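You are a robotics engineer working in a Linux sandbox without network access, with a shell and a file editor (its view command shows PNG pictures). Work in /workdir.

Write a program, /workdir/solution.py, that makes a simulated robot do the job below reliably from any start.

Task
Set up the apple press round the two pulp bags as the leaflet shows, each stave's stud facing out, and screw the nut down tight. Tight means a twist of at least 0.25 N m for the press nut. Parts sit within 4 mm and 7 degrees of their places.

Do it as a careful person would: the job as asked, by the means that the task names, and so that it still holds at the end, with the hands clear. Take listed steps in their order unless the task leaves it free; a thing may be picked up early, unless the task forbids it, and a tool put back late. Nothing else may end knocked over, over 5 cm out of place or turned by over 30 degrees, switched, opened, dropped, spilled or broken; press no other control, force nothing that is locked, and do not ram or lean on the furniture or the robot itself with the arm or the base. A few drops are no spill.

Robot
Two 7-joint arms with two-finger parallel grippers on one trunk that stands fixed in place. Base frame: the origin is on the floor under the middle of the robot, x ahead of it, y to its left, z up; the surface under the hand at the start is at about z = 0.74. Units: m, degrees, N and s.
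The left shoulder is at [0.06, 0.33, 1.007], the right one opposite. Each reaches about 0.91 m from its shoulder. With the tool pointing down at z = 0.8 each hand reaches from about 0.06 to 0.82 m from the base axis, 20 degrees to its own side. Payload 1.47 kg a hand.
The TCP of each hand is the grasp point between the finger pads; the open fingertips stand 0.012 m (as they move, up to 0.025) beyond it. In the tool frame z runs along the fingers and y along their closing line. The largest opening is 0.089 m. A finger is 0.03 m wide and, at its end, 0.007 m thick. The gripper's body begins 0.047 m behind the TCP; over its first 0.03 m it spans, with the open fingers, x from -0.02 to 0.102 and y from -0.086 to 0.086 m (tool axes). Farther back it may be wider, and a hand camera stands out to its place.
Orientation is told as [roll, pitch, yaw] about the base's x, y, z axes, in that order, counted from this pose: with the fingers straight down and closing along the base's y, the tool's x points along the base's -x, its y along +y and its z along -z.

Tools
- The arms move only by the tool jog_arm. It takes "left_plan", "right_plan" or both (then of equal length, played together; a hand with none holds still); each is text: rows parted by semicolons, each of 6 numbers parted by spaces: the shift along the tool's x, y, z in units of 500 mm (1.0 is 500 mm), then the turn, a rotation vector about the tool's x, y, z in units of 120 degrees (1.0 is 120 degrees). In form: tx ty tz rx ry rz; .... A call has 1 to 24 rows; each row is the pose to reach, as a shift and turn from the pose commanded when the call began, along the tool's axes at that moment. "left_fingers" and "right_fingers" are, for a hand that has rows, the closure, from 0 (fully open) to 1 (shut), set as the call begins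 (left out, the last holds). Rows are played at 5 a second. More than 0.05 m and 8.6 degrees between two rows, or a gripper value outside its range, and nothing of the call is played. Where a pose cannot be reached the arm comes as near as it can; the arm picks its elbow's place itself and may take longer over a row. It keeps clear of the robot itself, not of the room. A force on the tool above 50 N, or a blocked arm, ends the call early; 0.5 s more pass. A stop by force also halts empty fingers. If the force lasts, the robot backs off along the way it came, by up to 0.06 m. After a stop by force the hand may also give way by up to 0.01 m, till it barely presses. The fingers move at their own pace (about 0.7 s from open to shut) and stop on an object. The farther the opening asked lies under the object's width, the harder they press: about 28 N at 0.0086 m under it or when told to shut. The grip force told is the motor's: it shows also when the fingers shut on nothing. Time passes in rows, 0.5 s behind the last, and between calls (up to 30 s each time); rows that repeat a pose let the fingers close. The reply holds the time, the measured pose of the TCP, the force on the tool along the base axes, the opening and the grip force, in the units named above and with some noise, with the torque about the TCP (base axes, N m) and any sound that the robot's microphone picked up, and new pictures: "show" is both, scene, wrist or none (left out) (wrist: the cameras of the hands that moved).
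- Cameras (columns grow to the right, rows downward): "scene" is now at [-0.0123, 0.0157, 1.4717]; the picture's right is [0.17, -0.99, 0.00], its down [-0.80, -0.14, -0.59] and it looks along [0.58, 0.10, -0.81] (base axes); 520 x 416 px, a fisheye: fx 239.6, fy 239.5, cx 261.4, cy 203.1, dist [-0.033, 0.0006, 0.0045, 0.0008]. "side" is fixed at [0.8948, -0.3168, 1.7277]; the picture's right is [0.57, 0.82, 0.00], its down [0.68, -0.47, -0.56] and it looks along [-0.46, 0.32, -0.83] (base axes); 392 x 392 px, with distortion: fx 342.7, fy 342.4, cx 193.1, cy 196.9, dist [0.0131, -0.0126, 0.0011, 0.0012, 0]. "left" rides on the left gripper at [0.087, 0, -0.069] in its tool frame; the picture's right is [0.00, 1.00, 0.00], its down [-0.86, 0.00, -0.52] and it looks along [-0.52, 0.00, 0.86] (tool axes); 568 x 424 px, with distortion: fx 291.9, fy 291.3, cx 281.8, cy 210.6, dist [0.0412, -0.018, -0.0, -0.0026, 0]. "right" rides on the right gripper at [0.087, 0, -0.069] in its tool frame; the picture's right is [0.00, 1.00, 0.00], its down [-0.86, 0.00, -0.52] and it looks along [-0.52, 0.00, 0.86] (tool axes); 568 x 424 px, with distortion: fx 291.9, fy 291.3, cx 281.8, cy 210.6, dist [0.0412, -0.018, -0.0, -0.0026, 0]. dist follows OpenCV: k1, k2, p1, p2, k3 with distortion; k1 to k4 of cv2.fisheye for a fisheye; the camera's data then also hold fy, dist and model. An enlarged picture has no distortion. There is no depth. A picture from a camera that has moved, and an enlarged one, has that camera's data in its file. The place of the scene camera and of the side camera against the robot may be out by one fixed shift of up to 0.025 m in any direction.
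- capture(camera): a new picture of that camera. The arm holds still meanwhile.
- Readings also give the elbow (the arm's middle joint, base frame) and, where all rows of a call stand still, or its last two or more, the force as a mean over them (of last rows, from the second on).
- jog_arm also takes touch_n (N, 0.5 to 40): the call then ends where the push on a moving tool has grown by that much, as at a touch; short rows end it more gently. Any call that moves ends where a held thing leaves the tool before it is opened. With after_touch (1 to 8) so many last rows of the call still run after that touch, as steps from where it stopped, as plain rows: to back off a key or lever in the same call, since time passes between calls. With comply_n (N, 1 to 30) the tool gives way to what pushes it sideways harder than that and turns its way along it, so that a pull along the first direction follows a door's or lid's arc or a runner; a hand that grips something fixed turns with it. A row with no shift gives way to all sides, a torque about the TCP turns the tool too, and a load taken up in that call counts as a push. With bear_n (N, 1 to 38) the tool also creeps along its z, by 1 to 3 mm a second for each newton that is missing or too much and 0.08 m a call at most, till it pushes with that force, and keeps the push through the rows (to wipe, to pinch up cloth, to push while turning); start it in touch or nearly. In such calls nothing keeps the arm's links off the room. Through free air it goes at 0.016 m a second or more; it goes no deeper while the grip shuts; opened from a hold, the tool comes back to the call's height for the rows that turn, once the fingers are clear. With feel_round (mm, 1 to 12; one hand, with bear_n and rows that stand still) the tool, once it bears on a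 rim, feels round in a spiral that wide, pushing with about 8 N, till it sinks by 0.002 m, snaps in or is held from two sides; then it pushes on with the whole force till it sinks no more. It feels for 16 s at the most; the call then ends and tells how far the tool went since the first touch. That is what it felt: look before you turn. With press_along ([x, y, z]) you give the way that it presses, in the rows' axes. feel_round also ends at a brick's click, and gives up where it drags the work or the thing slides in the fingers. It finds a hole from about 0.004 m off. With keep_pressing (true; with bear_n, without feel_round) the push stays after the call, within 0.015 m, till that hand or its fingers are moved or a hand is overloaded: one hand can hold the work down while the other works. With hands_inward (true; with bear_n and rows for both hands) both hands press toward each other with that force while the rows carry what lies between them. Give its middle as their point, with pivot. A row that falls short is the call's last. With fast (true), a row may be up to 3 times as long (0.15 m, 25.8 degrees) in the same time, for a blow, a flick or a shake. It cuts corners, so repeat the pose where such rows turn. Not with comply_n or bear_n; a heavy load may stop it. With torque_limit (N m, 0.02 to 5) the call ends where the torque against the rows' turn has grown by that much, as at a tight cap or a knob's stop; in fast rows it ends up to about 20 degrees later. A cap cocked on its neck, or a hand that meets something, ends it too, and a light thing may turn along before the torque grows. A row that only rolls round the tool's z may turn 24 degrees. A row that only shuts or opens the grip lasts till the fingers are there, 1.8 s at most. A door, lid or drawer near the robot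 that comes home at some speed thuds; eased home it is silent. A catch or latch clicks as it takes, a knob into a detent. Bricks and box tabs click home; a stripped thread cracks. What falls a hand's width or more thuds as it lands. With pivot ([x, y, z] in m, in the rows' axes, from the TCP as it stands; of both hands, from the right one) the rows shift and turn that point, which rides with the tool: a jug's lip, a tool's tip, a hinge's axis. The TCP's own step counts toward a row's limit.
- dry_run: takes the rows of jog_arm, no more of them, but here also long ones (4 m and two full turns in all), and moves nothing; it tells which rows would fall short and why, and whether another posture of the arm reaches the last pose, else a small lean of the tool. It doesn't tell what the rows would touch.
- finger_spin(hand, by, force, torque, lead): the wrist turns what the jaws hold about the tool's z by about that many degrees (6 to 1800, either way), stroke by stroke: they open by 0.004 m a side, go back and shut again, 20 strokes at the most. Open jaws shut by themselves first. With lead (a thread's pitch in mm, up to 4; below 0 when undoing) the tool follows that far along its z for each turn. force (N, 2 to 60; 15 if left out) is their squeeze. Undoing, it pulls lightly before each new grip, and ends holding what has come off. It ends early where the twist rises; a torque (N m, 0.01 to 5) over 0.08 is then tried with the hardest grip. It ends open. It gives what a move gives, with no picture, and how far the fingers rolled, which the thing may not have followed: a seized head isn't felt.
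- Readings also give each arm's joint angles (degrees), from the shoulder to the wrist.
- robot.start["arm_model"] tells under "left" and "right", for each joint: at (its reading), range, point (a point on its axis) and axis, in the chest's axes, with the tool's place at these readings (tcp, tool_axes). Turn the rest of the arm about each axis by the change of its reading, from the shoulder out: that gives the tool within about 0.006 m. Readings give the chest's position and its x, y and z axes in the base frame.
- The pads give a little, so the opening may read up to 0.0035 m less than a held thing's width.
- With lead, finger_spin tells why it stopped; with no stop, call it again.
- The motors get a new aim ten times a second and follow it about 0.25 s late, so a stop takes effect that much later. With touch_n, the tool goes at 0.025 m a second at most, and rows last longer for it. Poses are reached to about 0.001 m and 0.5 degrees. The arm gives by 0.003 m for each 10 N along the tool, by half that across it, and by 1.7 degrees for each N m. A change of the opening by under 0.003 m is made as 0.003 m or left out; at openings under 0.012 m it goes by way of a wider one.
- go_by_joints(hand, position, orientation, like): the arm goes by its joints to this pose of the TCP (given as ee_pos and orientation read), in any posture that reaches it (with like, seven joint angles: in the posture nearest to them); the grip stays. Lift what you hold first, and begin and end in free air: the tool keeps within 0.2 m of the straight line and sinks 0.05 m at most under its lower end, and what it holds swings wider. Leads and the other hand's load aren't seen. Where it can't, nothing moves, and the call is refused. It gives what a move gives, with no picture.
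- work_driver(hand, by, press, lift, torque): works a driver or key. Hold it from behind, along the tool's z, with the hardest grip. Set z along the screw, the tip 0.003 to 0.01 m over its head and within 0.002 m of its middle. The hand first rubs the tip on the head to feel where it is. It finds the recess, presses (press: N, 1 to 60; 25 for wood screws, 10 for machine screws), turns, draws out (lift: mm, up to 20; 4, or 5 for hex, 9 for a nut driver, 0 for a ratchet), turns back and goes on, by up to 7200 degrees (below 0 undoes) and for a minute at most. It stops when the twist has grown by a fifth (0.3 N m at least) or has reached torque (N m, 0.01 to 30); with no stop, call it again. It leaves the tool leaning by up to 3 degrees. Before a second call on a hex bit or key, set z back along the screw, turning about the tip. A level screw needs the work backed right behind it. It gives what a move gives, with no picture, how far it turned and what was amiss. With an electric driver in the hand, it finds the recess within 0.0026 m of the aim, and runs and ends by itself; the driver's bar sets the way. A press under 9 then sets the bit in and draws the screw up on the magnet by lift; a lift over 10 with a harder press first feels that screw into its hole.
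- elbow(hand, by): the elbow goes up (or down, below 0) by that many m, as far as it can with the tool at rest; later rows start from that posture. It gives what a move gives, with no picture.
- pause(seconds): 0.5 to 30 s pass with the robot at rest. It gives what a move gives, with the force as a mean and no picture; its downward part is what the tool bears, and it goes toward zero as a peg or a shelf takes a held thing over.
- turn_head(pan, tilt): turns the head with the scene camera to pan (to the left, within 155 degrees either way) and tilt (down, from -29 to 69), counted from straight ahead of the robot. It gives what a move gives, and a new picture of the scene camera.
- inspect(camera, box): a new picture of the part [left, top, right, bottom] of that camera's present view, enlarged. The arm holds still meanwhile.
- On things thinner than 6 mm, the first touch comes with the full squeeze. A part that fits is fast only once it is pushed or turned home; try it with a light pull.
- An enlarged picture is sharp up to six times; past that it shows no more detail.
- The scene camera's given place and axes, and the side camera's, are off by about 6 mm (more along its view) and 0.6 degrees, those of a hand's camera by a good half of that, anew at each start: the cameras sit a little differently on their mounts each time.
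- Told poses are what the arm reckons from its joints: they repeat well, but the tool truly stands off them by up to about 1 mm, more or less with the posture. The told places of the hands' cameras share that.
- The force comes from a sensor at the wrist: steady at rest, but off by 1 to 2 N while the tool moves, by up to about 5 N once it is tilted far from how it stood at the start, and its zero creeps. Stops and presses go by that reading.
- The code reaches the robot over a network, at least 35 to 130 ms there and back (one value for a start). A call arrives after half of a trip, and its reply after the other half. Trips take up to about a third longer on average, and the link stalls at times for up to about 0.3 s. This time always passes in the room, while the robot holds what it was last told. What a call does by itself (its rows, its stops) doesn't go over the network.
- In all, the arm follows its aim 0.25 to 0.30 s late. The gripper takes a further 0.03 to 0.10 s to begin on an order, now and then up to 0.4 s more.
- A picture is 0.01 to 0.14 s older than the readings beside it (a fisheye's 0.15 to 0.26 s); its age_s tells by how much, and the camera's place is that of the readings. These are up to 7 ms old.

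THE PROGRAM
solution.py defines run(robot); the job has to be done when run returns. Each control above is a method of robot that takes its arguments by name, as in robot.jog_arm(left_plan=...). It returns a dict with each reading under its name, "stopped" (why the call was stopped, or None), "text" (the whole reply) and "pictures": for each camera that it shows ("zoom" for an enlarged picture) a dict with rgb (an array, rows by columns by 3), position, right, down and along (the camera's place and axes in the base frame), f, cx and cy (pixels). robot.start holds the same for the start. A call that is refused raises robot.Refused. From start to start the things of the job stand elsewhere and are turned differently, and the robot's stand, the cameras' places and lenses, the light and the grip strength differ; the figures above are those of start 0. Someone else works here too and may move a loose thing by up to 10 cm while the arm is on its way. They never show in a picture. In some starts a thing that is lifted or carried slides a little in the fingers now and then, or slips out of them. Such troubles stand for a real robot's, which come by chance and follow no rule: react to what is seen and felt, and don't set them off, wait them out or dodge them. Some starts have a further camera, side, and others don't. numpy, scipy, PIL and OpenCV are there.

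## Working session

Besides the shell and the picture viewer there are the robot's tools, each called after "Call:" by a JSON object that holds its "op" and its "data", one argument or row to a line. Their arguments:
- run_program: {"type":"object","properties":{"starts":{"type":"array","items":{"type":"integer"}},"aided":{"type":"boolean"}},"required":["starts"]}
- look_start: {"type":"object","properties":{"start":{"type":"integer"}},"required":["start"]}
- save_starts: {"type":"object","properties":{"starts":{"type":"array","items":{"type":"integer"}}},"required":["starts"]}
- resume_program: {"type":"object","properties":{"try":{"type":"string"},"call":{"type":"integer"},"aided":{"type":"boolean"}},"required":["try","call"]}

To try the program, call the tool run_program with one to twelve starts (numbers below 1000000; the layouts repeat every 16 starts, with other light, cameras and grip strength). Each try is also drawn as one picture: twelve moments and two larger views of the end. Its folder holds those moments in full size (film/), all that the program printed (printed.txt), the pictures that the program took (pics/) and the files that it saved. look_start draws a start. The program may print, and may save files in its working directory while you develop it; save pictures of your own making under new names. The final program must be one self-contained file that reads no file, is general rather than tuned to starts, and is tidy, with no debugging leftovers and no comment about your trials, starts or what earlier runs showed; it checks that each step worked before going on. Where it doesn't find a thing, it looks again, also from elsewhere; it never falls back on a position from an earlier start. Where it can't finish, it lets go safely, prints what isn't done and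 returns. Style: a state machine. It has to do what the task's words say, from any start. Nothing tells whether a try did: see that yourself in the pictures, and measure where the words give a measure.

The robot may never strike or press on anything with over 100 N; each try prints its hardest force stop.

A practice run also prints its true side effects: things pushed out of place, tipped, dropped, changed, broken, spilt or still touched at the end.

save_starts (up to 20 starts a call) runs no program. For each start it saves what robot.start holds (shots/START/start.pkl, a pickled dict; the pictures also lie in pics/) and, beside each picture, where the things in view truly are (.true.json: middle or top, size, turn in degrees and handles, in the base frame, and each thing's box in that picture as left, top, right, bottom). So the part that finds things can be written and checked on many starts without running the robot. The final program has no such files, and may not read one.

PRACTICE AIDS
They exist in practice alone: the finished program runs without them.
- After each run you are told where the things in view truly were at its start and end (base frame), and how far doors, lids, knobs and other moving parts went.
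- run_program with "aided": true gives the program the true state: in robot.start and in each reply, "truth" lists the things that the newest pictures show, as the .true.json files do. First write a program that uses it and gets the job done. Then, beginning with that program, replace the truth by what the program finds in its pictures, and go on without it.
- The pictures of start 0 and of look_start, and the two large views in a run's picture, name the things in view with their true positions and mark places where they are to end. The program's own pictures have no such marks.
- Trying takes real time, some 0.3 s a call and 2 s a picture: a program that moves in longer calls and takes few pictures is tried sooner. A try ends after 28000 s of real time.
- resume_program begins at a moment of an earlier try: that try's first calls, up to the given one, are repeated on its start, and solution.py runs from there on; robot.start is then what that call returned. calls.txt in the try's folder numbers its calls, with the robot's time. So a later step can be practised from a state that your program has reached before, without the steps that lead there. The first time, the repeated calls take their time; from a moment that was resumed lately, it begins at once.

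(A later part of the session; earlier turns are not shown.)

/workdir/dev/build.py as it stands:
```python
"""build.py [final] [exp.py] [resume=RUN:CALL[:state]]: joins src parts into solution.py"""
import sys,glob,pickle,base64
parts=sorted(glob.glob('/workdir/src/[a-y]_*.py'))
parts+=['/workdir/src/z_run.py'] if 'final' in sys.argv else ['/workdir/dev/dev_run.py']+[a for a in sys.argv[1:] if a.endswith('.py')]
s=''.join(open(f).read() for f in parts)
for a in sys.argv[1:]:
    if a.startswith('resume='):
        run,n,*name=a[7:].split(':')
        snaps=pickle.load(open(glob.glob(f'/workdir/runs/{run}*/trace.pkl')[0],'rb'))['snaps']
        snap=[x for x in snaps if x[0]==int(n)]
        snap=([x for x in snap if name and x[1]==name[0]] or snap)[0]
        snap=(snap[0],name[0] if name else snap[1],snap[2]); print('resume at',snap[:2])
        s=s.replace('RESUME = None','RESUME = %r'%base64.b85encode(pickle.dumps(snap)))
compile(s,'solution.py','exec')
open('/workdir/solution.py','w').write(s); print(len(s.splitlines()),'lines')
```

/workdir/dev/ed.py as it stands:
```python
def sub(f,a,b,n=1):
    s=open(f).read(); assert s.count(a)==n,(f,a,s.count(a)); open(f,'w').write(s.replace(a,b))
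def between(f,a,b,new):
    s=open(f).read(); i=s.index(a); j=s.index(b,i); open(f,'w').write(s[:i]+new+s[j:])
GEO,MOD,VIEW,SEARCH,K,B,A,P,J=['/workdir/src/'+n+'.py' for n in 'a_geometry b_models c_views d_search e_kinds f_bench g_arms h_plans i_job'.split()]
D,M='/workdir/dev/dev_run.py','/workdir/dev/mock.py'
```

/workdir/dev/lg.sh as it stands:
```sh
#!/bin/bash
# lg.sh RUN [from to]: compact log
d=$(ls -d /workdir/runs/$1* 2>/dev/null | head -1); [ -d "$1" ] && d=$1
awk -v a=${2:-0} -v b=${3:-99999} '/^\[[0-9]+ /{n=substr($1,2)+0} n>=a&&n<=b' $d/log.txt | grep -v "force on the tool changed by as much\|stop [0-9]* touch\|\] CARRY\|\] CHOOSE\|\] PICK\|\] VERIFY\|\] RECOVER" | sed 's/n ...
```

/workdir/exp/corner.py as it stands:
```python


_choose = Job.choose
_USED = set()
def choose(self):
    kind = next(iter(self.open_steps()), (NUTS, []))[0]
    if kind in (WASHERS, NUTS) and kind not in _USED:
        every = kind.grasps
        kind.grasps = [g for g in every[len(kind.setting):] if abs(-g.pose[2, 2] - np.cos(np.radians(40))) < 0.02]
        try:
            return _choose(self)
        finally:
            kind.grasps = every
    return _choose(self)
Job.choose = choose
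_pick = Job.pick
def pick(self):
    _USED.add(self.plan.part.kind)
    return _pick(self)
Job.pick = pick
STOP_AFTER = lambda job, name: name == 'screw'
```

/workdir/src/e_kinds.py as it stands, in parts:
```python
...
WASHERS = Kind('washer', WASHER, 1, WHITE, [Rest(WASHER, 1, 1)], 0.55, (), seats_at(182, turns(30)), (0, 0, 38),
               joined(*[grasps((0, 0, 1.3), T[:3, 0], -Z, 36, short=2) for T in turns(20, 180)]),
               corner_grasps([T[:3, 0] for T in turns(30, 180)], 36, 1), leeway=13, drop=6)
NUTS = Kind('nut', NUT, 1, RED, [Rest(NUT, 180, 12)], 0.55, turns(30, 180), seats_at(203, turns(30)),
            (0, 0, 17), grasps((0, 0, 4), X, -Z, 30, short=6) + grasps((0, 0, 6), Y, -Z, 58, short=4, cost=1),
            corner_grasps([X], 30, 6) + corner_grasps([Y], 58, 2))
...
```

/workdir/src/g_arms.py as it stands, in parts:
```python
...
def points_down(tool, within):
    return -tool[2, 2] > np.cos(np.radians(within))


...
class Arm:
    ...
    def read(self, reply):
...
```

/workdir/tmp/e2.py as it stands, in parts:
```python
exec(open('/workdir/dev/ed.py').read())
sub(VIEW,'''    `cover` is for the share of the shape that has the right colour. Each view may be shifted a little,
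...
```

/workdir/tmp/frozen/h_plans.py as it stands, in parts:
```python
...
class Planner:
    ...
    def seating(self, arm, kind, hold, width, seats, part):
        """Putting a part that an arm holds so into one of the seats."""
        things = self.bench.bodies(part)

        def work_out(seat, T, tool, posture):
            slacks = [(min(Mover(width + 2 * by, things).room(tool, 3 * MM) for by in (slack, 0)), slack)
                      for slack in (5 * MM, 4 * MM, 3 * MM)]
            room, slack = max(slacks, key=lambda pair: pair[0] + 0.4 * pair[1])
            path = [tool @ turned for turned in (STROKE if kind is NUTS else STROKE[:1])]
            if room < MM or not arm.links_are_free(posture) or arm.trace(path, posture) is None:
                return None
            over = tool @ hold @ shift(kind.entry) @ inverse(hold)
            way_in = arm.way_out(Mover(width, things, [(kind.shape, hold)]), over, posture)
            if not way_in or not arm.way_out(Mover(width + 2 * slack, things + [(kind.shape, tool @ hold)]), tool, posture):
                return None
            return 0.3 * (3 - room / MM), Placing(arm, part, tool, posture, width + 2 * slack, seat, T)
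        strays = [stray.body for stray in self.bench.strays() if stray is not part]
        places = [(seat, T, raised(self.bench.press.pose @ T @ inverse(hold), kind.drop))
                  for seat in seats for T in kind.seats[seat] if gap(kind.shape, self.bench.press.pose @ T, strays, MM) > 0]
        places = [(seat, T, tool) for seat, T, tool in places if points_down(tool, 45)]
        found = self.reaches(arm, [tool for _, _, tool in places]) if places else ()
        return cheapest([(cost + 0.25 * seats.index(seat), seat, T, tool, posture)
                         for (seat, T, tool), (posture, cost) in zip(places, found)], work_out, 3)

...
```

View /workdir/tmp/a.png

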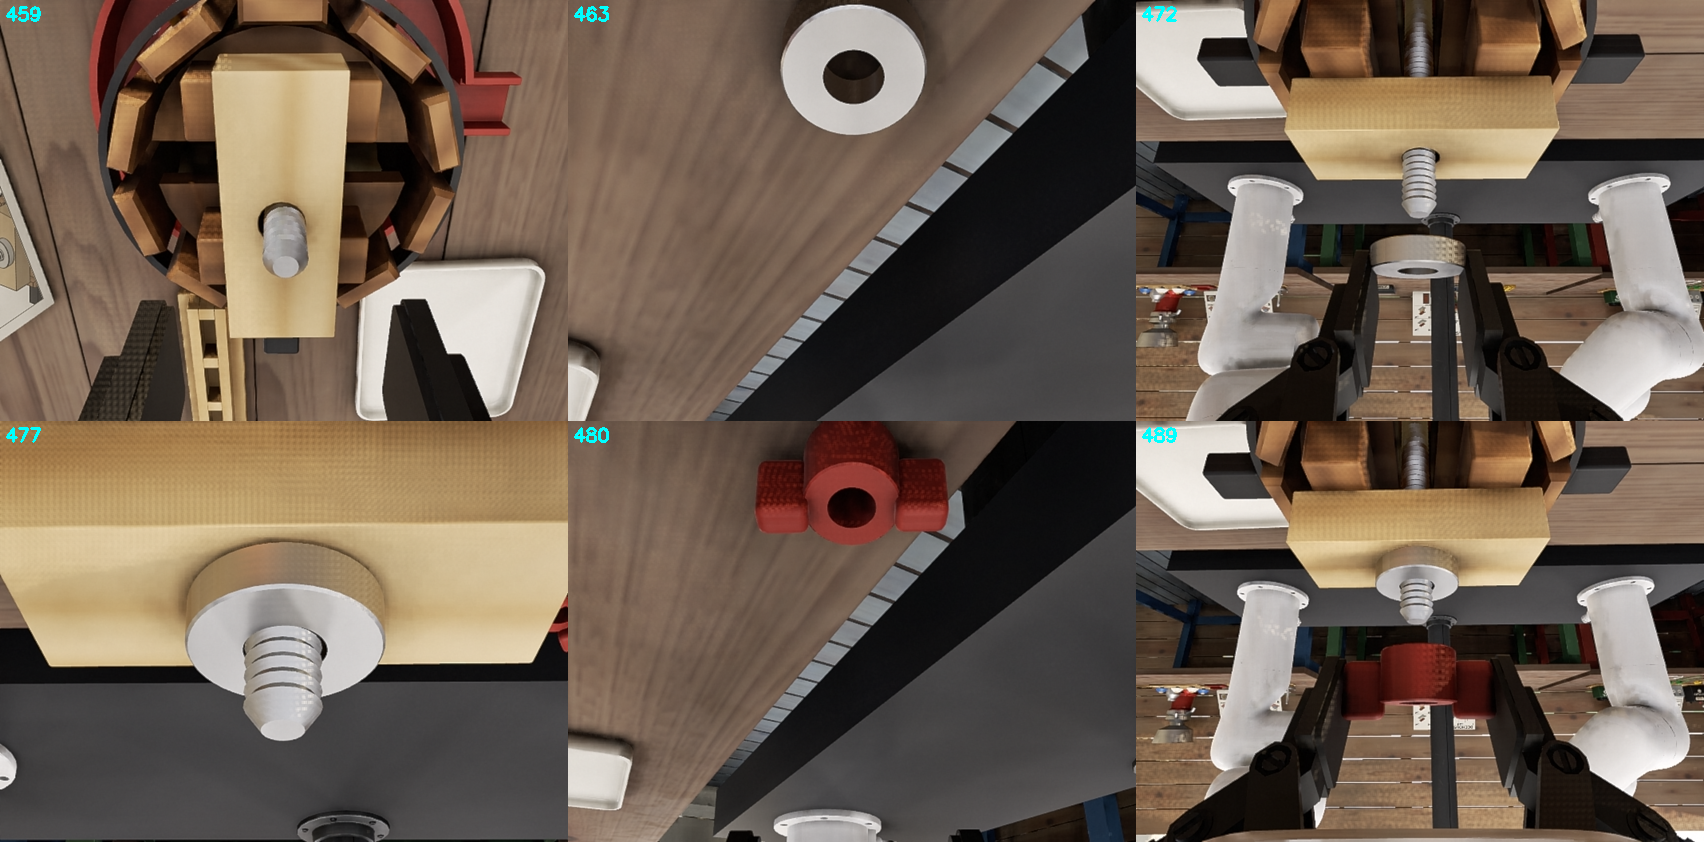

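```bash
cd /workdir; cat > /tmp/e.py <<'E'
exec(open('/workdir/dev/ed.py').read())
sub(P,"if points_down(tool, 45)]","if points_down(tool, 15 if kind in (WASHERS, NUTS) else 45)]")
E
python3 /tmp/e.py; sed -i '/^STOP_AFTER/d' exp/corner.py; python3 dev/build.py exp/corner.py resume=038_start304:459:choose
```

```text
resume at (459, 'choose')
2602 lines
```

Call:
{"op": "resume_program", "data": {
  "try": "038_start304",
  "call": 459
}}

```text
start 304: the program ran to its end; ended at 1181 s after 143 calls; force stops 0; side effects: none; picture: runs/040_start304/film.png
truly, at the start (base frame, m): pulp bag middle [0.353, 0.3, 0.784], turned 92.0 degrees; half plate middle [0.303, 0.459, 0.761], turned -116.0 degrees; pulp bag middle [0.356, 0.218, 0.784], turned -88.0 degrees; half plate middle [0.607, -0.177, 0.761], turned 3.0 degrees; stave middle [0.501, 0.514, 0.746], turned 130.0 degrees; stave middle [0.471, 0.278, 0.746], turned -21.0 degrees; stave middle [0.389, 0.399, 0.746], turned 171.0 degrees; stave middle [0.333, 0.376, 0.75], turned -13.0 degrees; stave middle [0.629, 0.167, 0.746], turned 159.0 degrees; stave middle [0.596, -0.288, 0.746], turned 174.0 degrees; stave middle [0.437, -0.445, 0.746], turned 49.0 degrees; stave middle [0.382, -0.443, 0.746], turned 45.0 degrees; stave middle [0.441, -0.192, 0.759], turned 76.0 degrees; stave middle [0.426, -0.374, 0.748], turned 80.0 degrees; press hoop middle [0.397, -0.186, 0.748], turned 85.0 degrees; bridge block middle [0.269, 0.107, 0.752], turned -85.0 degrees
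truly, at the end (base frame, m): pulp bag middle [0.486, 0.08, 0.816], turned 91.0 degrees; half plate middle [0.486, 0.017, 0.877], turned -91.0 degrees; pulp bag middle [0.486, 0.019, 0.816], turned -91.0 degrees; half plate middle [0.485, 0.082, 0.877], turned 90.0 degrees; stave middle [0.523, 0.103, 0.832], turned 144.0 degrees; stave middle [0.422, 0.07, 0.832], turned -108.0 degrees; stave middle [0.485, -0.016, 0.832], turned 0.0 degrees; stave middle [0.446, -0.003, 0.832], turned -36.0 degrees; stave middle [0.485, 0.115, 0.832], turned -180.0 degrees; stave middle [0.547, 0.07, 0.832], turned 108.0 degrees; stave middle [0.547, 0.03, 0.832], turned 72.0 degrees; stave middle [0.523, -0.004, 0.832], turned 36.0 degrees; stave middle [0.447, 0.103, 0.832], turned -144.0 degrees; stave middle [0.422, 0.03, 0.832], turned -72.0 degrees; press hoop middle [0.486, 0.05, 0.87], turned 90.0 degrees; bridge block middle [0.485, 0.05, 0.91], turned -90.0 degrees
The press is set up and the nut is tight.
```

```bash
cd /workdir; W=130 sh dev/lg.sh 040_start304 | grep -v "nudge\|SCREW\|REGRIP\|grip 29.9"
```

```text
[459 t=879,1] LOOK Pick l washer at [264 -11 744] tip [2 -4 30] z [-0.32 0.56 -0.77] o0.045 way 2
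 refit washer True q 0.739 c 0.864 n 57.0 [-0. -0.6 -0. 0. 0. 0.9]
 ease [-0.3 0.1 0.2 -0.1 0. -0.2] [-0.1 1.5 0.4]
 grip 33.1 [0.1 1.7 0.3] [-0.7 0.1 0.5]
[468 t=893,1] SET_DOWN 
 feel True [-18.9 -0.4 -22.4 0.2 -0. 0.3] [0.6 0.9 0.5 -0.12 0.14 0.08]
[474 t=912,8] SURVEY 
 found press:1 leafl:1 rack:2 bag:2 tray:1 bridg:1 hoop:1 washe:1 nut:1 half :2 stave:10 
[481 t=920,10] LOOK Pick l washer at [345 470 744] tip [0 0 26] z [-0. -0. -1.] o0.045 way 2
 refit washer True q 0.742 c 0.888 n 58.0 [-0.7 0. -0.1 0. -0. -0. ]
 ease [-0. -0.2 0.6 -0.1 0. 0.1] [-0.3 1. -0.3]
 grip 35.1 [-0.4 0.7 -0.5] [-0.6 0.1 0.6]
[488 t=932,10] LINE_UP Placing l washer at [346 469 864] tip [486 50 954] z [-0. -0. -1.] o0.046 seat 0
 load washer q 0.795 n 63.0 [-0.1 1.4 -0.7 -0.8 -0.3 0. ]
 press press base q 0.749 n 82.0 [0. 0.2 0.1 -0. 0. -0.1]
[491 t=937,10] SEAT 
 feel True [-0.4 0.9 -24. -0. -0.1 -0.1] [-0.3 0.7 -1.3 -0.08 -0.06 0.02]
 feel False [0.6 0.2 -0.1 0. 0. 0. ] [-0.6 0.6 -0.4 -0.06 -0.1 0.02]
 feel False [-0.3 -0.9 0.4 0. 0. 0. ] [-0.3 0.6 -0.6 -0.07 -0.05 0. ]
 seated washer True q 0.693 n 40.0 [-1. 1.1 -1.7 -0.6 -0.1 0. ]
[499 t=969,10] LOOK Pick l nut at [258 -93 753] tip [2 0 27] z [-0.31 0.56 -0.77] o0.067 way 2
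 refit nut True q 0.767 c 0.997 n 98.0 [0.8 -0.3 0.4 0. 0. 0.7]
 ease [-0.7 -0.5 -0.4 0. 0.1 -0.1] [-0.2 1.3 0.3]
 grip 58.0 [-0.1 1.4 0.4] [-0.7 0. 0.7]
[506 t=982,11] SET_DOWN 
 feel True [-17.9 1.1 -22.7 -0. 0.1 0.1] [0.8 1.3 0.9 -0.21 -0.04 0.19]
[511 t=994,13] SURVEY 
 found press:1 leafl:1 rack:2 bag:2 tray:1 bridg:1 hoop:1 washe:1 nut:1 half :2 stave:10 
[520 t=1008,14] LOOK Pick r nut at [325 -111 752] tip [0 0 29] z [0. -0. -1.] o0.039 way 2
 refit nut True q 0.762 c 0.997 n 83.0 [-0.2 0.1 0.3 -0.1 0. -0.3]
 ease [0. 0.3 0.5 0. -0.4 0.3] [-0.2 0. 1. ]
[528 t=1022,14] LINE_UP Placing r nut at [365 -110 873] tip [486 49 972] z [-0. -0.01 -1. ] o0.04 seat 0
 load nut q 0.795 n 113.0 [0.2 0.2 0.2 -1.1 0.1 0.4]
 press press base q 0.822 n 142.0 [-0.6 0.6 -0. -0. -0. 0.1]
[532 t=1027,14] SEAT 
 feel True [0.6 -0.3 -4. 0.1 0.2 0.1] [-0.3 0.4 1.1 0.03 -0.03 0.03]
 stop 595 stopped in row 7 (right hand): the torque grew by the amount asked; the commanded pose is now the measured one
[595 t=1170,15] TIGHTEN 
 twist 0.5
[598 t=1174,15] CHECK_NUT 
 nut height 191.189 0.722
 refit nut True
[601 t=1178,15] FINISH 
END 602 1180.8 15.065
```

```bash
cd /workdir; python3 dev/build.py final; awk 'length>120{print FILENAME":"FNR": "$0}' src/*.py; python3 - <<'E'
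import ast,re,collections
s=open('/workdir/solution.py').read(); t=ast.parse(s)
names=collections.Counter(re.findall(r'[A-Za-z_]\w*',s))
defs=set()
for n in ast.walk(t):
    if isinstance(n,(ast.FunctionDef,ast.ClassDef)): defs.add(n.name)
    if isinstance(n,ast.Name) and isinstance(n.ctx,ast.Store): defs.add(n.id)
    if isinstance(n,ast.Attribute) and isinstance(n.ctx,ast.Store): defs.add(n.attr)
    if isinstance(n,ast.alias): defs.add(n.asname or n.name)
    if isinstance(n,ast.arg): defs.add(n.arg)
print('once:',[d for d in defs if names[d]<2])
for f in ast.walk(t):
    if isinstance(f,ast.FunctionDef):
        st={n.id for n in ast.walk(f) if isinstance(n,ast.Name) and isinstance(n.ctx,ast.Store)}|{a.arg for a in f.args.args}
        ld={n.id for n in ast.walk(f) if isinstance(n,ast.Name) and isinstance(n.ctx,ast.Load)}
        u=st-ld-{'_','self'}
        if u: print(f.name,u)
E
sed -n 1,215p src/a_geometry.py; sed -n 1,94p src/c_views.py; cat src/z_run.py
```

```text
2411 lines
src/e_kinds.py:41:                      for face in (1, -1) for z in (-4, 14, -22, 36, -40) for lean in (0, 14, -14) for roll in (14, -14)])
src/f_bench.py:125:         lookalikes, blockers = [*kind.lookalikes, *(STAVE_ROLLS if free and kind is STAVES else ())], self.bodies(*spare)
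src/f_bench.py:144:         fit = max((Fit(NUT, raised(self.press.pose, height * MM) @ T, views, spread(2, 2, 3, 1, 1, 10), blockers=self.bodies(nut))
src/f_bench.py:191:         return (fit.quality > part.kind.sure + (0.05 if part.kind is HOOPS else -0.1) and apart(fit.pose, part.pose)[1] < 5.5
src/g_arms.py:10: TWISTS = [shift(0, 0, 15 * MM) @ turn(Y, a) @ shift(0, 0, -15 * MM) for a in (0, 4, -4, 8, -8, 13, -13, 20, -20, 29, -29)]
src/g_arms.py:263:             rooms.append(np.linalg.norm(hands[:, None] - self.other.chain.bones(other_posture[None])[0], axis=2).min() - 0.15)
src/g_arms.py:344:                                                  orientation=angles.tolist(), like=np.degrees(posture).tolist())['stopped'])
src/g_arms.py:436:         blocked = [0 if mover.is_clear(finely(way), MM) and mover.room(way[0], MM) > 0 else np.inf for way in zip(starts, ends)]
src/h_plans.py:117:         ways = [(part, grasp) for part in parts for grasp in part.kind.grasps if points_down(part.pose @ grasp.pose, 60)]
src/h_plans.py:138:             if not way_in or not arm.way_out(Mover(width + 2 * slack, things + [(kind.shape, tool @ hold)]), tool, posture):
src/h_plans.py:143:                   for seat in seats for T in kind.seats[seat] if gap(kind.shape, self.bench.press.pose @ T, strays, MM) > 0]
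src/h_plans.py:144:         places = [(seat, T, tool) for seat, T, tool in places if points_down(tool, 15 if kind in (WASHERS, NUTS) else 45)]
src/h_plans.py:163:         takings = takings or [(grasp.cost, grasp) for grasp in STAVE_BOTTOMS if can_pass(held_at, giver.width, grasp)][:8]
src/h_plans.py:181:                          for ((give, T, posture), (taking, grasp)), (taker_posture, take) in zip(pairs, takes)], work_out)
src/h_plans.py:246:                 if points_down(part.pose @ grasp.pose, 18) and np.ptp(place(part.pose, part.shape.corners)[:, 2]) < 0.045]
src/h_plans.py:248:                          for (part, grasp, tool), (posture, cost) in zip(tops, self.reaches(arm, [T for *_, T in tops]))],
src/i_job.py:134:             if not arm.aim(aside + [0.40, arm.sign * 0.28, 1.2], aside * [2, 3, 0] + [0.52, arm.sign * 0.03, TABLE], 180):
once: ['screw', 'SPINDLE_TOP', 'choose', 'true_up', 'recover', 'check_nut', 'verify', 'line_up', 'finish', 'relocate', 'regrip', 'tighten', 'SOCKET_MOUTH']
"""Sets up the apple press: bags, ten staves, hoop, half plates, bridge, washer and nut.

Parts are found by colour in the hand cameras' pictures and measured by fitting the edges of their
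models. Lying staves are passed from hand to hand to stand them up. Lengths are in metres, angles
in degrees unless named otherwise, and poses are 4 x 4 matrices in the base frame.
"""
import collections
import contextlib
import enum
import functools
import itertools

import cv2
import numpy as np
from scipy import ndimage
from scipy.spatial import ConvexHull
from scipy.spatial.transform import Rotation

MM = 0.001
X, Y, Z = np.eye(3)
TABLE = 0.74
EVEN_STEPS = 1.2207440846 ** -np.arange(1, 4)


# ---------------------------------------------------------------- poses

def turn(axis, degrees):
    """Pose that turns about an axis through the origin."""
    return pose(Rotation.from_rotvec(np.radians(degrees) * np.asarray(axis, float)).as_matrix())


def pose(axes=np.eye(3), origin=(0, 0, 0)):
    T = np.eye(4)
    T[:3, :3], T[:3, 3] = axes, origin
    return T


def shift(*by):
    return pose(origin=np.ravel(by))


def frame(origin, y, z):
    """Pose with the given z axis and a y axis as near to y as can be."""
    z = unit(z)
    x = unit(np.cross(y, z))
    return pose(np.column_stack([x, np.cross(z, x), z]), origin)


def twist(x):
    """Pose from a shift and a rotation vector in radians."""
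    return pose(Rotation.from_rotvec(x[3:]).as_matrix(), x[:3])


def untwist(T):
    return np.concatenate([T[:3, 3], Rotation.from_matrix(T[:3, :3]).as_rotvec()])


def inverse(T):
    return pose(T[:3, :3].T, -T[:3, :3].T @ T[:3, 3])


def place(T, points):
    return np.asarray(points) @ T[:3, :3].T + T[:3, 3]


def unit(v):
    v = np.asarray(v, float)
    return v / np.maximum(np.linalg.norm(v, axis=-1, keepdims=True), 1e-12)


def apart(A, B):
    """Distance and angle between two poses."""
    x = untwist(inverse(A) @ B)
    return np.linalg.norm(x[:3]), np.degrees(np.linalg.norm(x[3:]))


def heading(T):
    return np.degrees(np.arctan2(T[1, 0], T[0, 0]))


def raised(T, by):
    return shift(0, 0, by) @ T


def backed(tool, by):
    return tool @ shift(0, 0, -by)


def on_table(x, y, yaw, height=0.0):
    return shift(x, y, TABLE + height) @ turn(Z, yaw)


# ---------------------------------------------------------------- shapes (given in millimetres)

def rectangle(x0, x1, y0, y1):
    return np.array([(x0, y0), (x1, y0), (x1, y1), (x0, y1)], float)


def circle(radius, corners=32, first=0.0):
    a = np.radians(first + np.arange(corners) * 360 / corners)
    return radius * np.column_stack([np.cos(a), np.sin(a)])


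def level(outline, z):
    return np.column_stack([outline, np.full(len(outline), z)])


def prism(outline, z0, z1):
    return np.vstack([level(outline, z0), level(outline, z1)])


def box(x0, x1, y0, y1, z0, z1):
    return prism(rectangle(x0, x1, y0, y1), z0, z1)


def ring(inner, outer, z0, z1, pieces):
    """A ring as convex pieces."""
    a, b = circle(inner, pieces), circle(outer, pieces)
    return [prism(np.array([a[k - 1], b[k - 1], b[k], a[k]]), z0, z1) for k in range(pieces)]


def spaced(a, b, step):
    """Points evenly spread inside a line."""
    n = max(1, round(np.linalg.norm(b - a) / step))
    return a + (np.arange(n)[:, None] + 0.5) / n * (b - a)


def hull_edges(corners):
    """The edges of a convex solid: both ends, and the normals of the two faces that meet."""
    hull = ConvexHull(corners)
    for i, (triangle, beside) in enumerate(zip(hull.simplices, hull.neighbors)):
        for k, j in enumerate(beside):
            n, m = hull.equations[i, :3], hull.equations[j, :3]
            if i < j and n @ m < 0.9999:
                yield corners[triangle[k - 1]], corners[triangle[k - 2]], n, m


def rim_edges(outline, z, hole=False):
    """The edges round a level top face, or round a hole in it."""
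    corners = level(outline, z)
    for a, b in zip(corners, np.roll(corners, -1, 0)):
        yield a, b, Z, unit(np.cross(b - a, Z)) * (-1 if hole else 1)


class Solids:
    """A union of convex solids, held as their faces' planes."""

    def __init__(self, pieces):
        self.pieces = [np.asarray(p) * MM for p in pieces]
        self.corners = np.vstack(self.pieces)
        self.low, self.high = self.corners.min(0), self.corners.max(0)
        self.middle = (self.low + self.high) / 2
        self.radius = np.linalg.norm(self.corners - self.middle, axis=1).max()
        planes = [np.unique(ConvexHull(p).equations.round(6) + 0.0, axis=0) for p in self.pieces]
        self.planes = np.vstack(planes)
        self.first = np.cumsum([0] + [len(p) for p in planes[:-1]])

    def distance(self, points):
        """How far points lie outside, at the least; below zero inside."""
        d = points @ self.planes[:, :3].T + self.planes[:, 3]
        return np.maximum.reduceat(d, self.first, axis=-1).min(-1)

    def hides(self, eye, points, shrink=0.4 * MM):
        """Which points the solids hide from the eye."""
        at_eye = self.planes[:, :3] @ eye + self.planes[:, 3] + shrink
        rate = (points - eye) @ self.planes[:, :3].T
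        t = -at_eye / np.where(abs(rate) < 1e-12, 1e-12, rate)
        enter = np.maximum.reduceat(np.where(rate <= -1e-12, t, 0), self.first, axis=1)
        leave = np.minimum.reduceat(np.where(rate > -1e-12, t, 1), self.first, axis=1)
        return (np.maximum(enter, 0) < np.minimum(leave, 1)).any(1)

    def skin(self):
        """Points on the solids' edges and corners."""
        lines = [spaced(a, b, 5 * MM) for p in self.pieces for a, b, _, _ in hull_edges(p)]
        return np.vstack([self.corners] + lines)

    def scatter(self, count, beyond=0.0):
        """Points spread evenly through the solids' bounding box."""
        shares = (0.5 + np.arange(count)[:, None] * EVEN_STEPS) % 1
        return self.low - beyond + shares * (self.high - self.low + 2 * beyond)

    def core(self):
        """Some points inside the solids."""
        points = self.scatter(5000)
        return points[self.distance(points) < -0.5 * MM][:48]

    def nearest(self, points, within):
        """The least distance of any of the points, where it is under `within`."""
        near = ((points > self.low - within) & (points < self.high + within)).all(1)
        return min(within, self.distance(points[near]).min()) if near.any() else within


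class Shape(Solids):
    """A part's solids, with points along the edges that a picture can show."""

    def __init__(self, pieces, edges, step=4.0):
        super().__init__(pieces)
        rows = [(p * MM, unit(b - a), n, m) for a, b, n, m in edges for p in spaced(a, b, step)]
        self.points, self.tangents, self.normals, self.others = map(np.array, zip(*rows))
        self.sharp = (self.normals * self.others).sum(1) < 0.5


def gap(solids, T, others, within):
    """The room between solids at the pose T and other (solids, pose) pairs, up to `within`."""
    middle, back = place(T, solids.middle), inverse(T)
    for other, U in others:
        if np.linalg.norm(place(U, other.middle) - middle) < solids.radius + other.radius + within:
            across = back @ U
            corners = place(across, other.corners)
            if (corners.max(0) > solids.low - within).all() and (corners.min(0) < solids.high + within).all():
                within = solids.nearest(place(across, other.skin), within)
                within = other.nearest(place(inverse(across), solids.skin), within)
    return within


# ---------------------------------------------------------------- pictures and edge fitting

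class Camera:
    """A hand camera: where it sits on the tool, and how it shows colours."""

    def __init__(self, picture, tool):
        axes = np.column_stack([picture['right'], picture['down'], picture['along']])
        self.mount = self.told = inverse(tool) @ pose(Rotation.from_matrix(axes).as_matrix(), picture['position'])
        self.f, self.centre = picture['f'], np.array([picture['cx'], picture['cy']])
        self.size = np.array(picture['rgb'].shape[1::-1])
        self.table_tone = None

    def learn_colours(self, views):
        self.table_tone = table_tone(views)
        colours.cache_clear()

    def aimed(self, eye, target, yaw, above=6):
        """Tool pose that shows the target a little above the picture's middle, turned by yaw."""
        along, up = unit(np.subtract(target, eye)), turn(Z, yaw)[:3, 1] + 0.01 * Z
        return frame(eye, np.cross(along, up), along) @ turn(X, -above) @ inverse(self.mount)

    def window(self, tool, target, radius):
        """The part of the picture that holds a ball round the target."""
        x = place(inverse(tool @ self.mount), target)
        half = np.clip(radius / x[2] * self.f / self.size[1], 1 / 12, 1 / 2) * self.size
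        middle = np.clip(x[:2] / x[2] * self.f + self.centre, half, self.size - half)
        return np.concatenate([middle - half, middle + half]).round().astype(int).tolist()


class View:
    """One picture without distortion, with the state of the hand that took it."""

    def __init__(self, picture, camera, tool, opening):
        self.camera, self.tool, self.opening = camera, tool, opening
        self.f, self.centre = picture['f'], np.array([picture['cx'], picture['cy']])
        self.rgb = picture['rgb']
        self.size = np.array(self.rgb.shape[1::-1])
        self.lens = np.array([[self.f, 0, self.centre[0]], [0, self.f, self.centre[1]], [0, 0, 1]])
        if 'dist' in picture:
            given = self.lens.copy()
            given[1, 1] = picture['fy']
            maps = cv2.initUndistortRectifyMap(given, np.asarray(picture['dist']), None, self.lens,
                                               self.size.tolist(), cv2.CV_32FC1)
            self.rgb = cv2.remap(self.rgb, *maps, cv2.INTER_CUBIC, borderMode=cv2.BORDER_REPLICATE)

    def smooth(self):
        return cv2.GaussianBlur(self.rgb.astype(np.float32), (0, 0), 0.6)

    @property
    def pose(self):
        return self.tool @ self.camera.mount

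    def project(self, points):
        """Pixels and depths of points in the base frame."""
        q = place(inverse(self.pose), points)
        return q[..., :2] / np.maximum(q[..., 2:], 1e-3) * self.f + self.centre, q[..., 2]

    def frames(self, points, border):
        pixels, depth = self.project(points)
        return (depth > 0.02) & (pixels > border).all(-1) & (pixels < self.size - 1 - border).all(-1)

    def shows(self, points, border=3, blockers=()):
        """Which points are in the picture, and not behind the own fingers or a blocker."""
        seen, eye = self.frames(points, border), self.pose[:3, 3]
        for solids, T in [(fingers(whole_mm(self.opening)), self.tool), *blockers]:
            rays, to_middle = unit(points - eye), place(T, solids.middle) - eye
            near = seen & (np.linalg.norm(np.cross(rays, to_middle), axis=-1) < solids.radius)
            if near.any():
                seen[near] = ~solids.hides(place(inverse(T), eye), place(inverse(T), points[near]))
        return seen


def sample(image, pixels):
    pixels = pixels.astype(np.float32)
    return cv2.remap(image, pixels[..., 0], pixels[..., 1], cv2.INTER_LINEAR,
                     borderMode=cv2.BORDER_REPLICATE)


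def find_edges(view, pixels, along, reach):
    """For each pixel, the offset across `along` to the best edge within reach, and its contrast."""
    step = max(0.5, reach / 10)
    offsets = step * np.arange(-np.ceil(reach / step) - 2, np.ceil(reach / step) + 3)
    across = along[:, ::-1] * [-1, 1]
    line = pixels[:, None] + offsets[:, None] * across[:, None]
    colour = sum(sample(view.smooth, line + s * along[:, None]) for s in (-1.5, 0, 1.5)) / 3
    change = colour[:, 2:] - colour[:, :-2]
    grey = change.mean(2, keepdims=True)
    slope = np.sqrt(grey[..., 0] ** 2 + 3 * ((change - grey) ** 2).sum(2))
    slope /= colour.mean((1, 2))[:, None] + 25
    before, peak, after = slope[:, :-2], slope[:, 1:-1], slope[:, 2:]
    offsets = offsets[2:-2]


def run(robot):
    Job(robot).run()
```

```bash
cd /workdir && wc -l src/*.py solution.py && awk 'length>120{print FILENAME":"FNR": "$0}' src/*.py && grep -n "SPINDLE_TOP\|SOCKET_MOUTH" -r src dev/*.py | head
```

```text
   215 src/a_geometry.py
   136 src/b_models.py
   253 src/c_views.py
   146 src/d_search.py
   142 src/e_kinds.py
   238 src/f_bench.py
   508 src/g_arms.py
   249 src/h_plans.py
   520 src/i_job.py
     4 src/z_run.py
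  2411 solution.py
  4822 total
src/e_kinds.py:41:                      for face in (1, -1) for z in (-4, 14, -22, 36, -40) for lean in (0, 14, -14) for roll in (14, -14)])
src/f_bench.py:125:         lookalikes, blockers = [*kind.lookalikes, *(STAVE_ROLLS if free and kind is STAVES else ())], self.bodies(*spare)
src/f_bench.py:144:         fit = max((Fit(NUT, raised(self.press.pose, height * MM) @ T, views, spread(2, 2, 3, 1, 1, 10), blockers=self.bodies(nut))
src/f_bench.py:191:         return (fit.quality > part.kind.sure + (0.05 if part.kind is HOOPS else -0.1) and apart(fit.pose, part.pose)[1] < 5.5
src/g_arms.py:10: TWISTS = [shift(0, 0, 15 * MM) @ turn(Y, a) @ shift(0, 0, -15 * MM) for a in (0, 4, -4, 8, -8, 13, -13, 20, -20, 29, -29)]
src/g_arms.py:263:             rooms.append(np.linalg.norm(hands[:, None] - self.other.chain.bones(other_posture[None])[0], axis=2).min() - 0.15)
src/g_arms.py:344:                                                  orientation=angles.tolist(), like=np.degrees(posture).tolist())['stopped'])
src/g_arms.py:436:         blocked = [0 if mover.is_clear(finely(way), MM) and mover.room(way[0], MM) > 0 else np.inf for way in zip(starts, ends)]
src/h_plans.py:117:         ways = [(part, grasp) for part in parts for grasp in part.kind.grasps if points_down(part.pose @ grasp.pose, 60)]
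src/h_plans.py:138:             if not way_in or not arm.way_out(Mover(width + 2 * slack, things + [(kind.shape, tool @ hold)]), tool, posture):
src/h_plans.py:143:                   for seat in seats for T in kind.seats[seat] if gap(kind.shape, self.bench.press.pose @ T, strays, MM) > 0]
src/h_plans.py:144:         places = [(seat, T, tool) for seat, T, tool in places if points_down(tool, 15 if kind in (WASHERS, NUTS) else 45)]
src/h_plans.py:163:         takings = takings or [(grasp.cost, grasp) for grasp in STAVE_BOTTOMS if can_pass(held_at, giver.width, grasp)][:8]
src/h_plans.py:181:                          for ((give, T, posture), (taking, grasp)), (taker_posture, take) in zip(pairs, takes)], work_out)
src/h_plans.py:246:                 if points_down(part.pose @ grasp.pose, 18) and np.ptp(place(part.pose, part.shape.corners)[:, 2]) < 0.045]
src/h_plans.py:248:                          for (part, grasp, tool), (posture, cost) in zip(tops, self.reaches(arm, [T for *_, T in tops]))],
src/i_job.py:134:             if not arm.aim(aside + [0.40, arm.sign * 0.28, 1.2], aside * [2, 3, 0] + [0.52, arm.sign * 0.03, TABLE], 180):
src/b_models.py:34:SOCKET_RADIUS, SOCKET_MOUTH, PRESS_FLOOR, SPINDLE_TOP = 62 * MM, 52 * MM, 36 * MM, 208 * MM
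```

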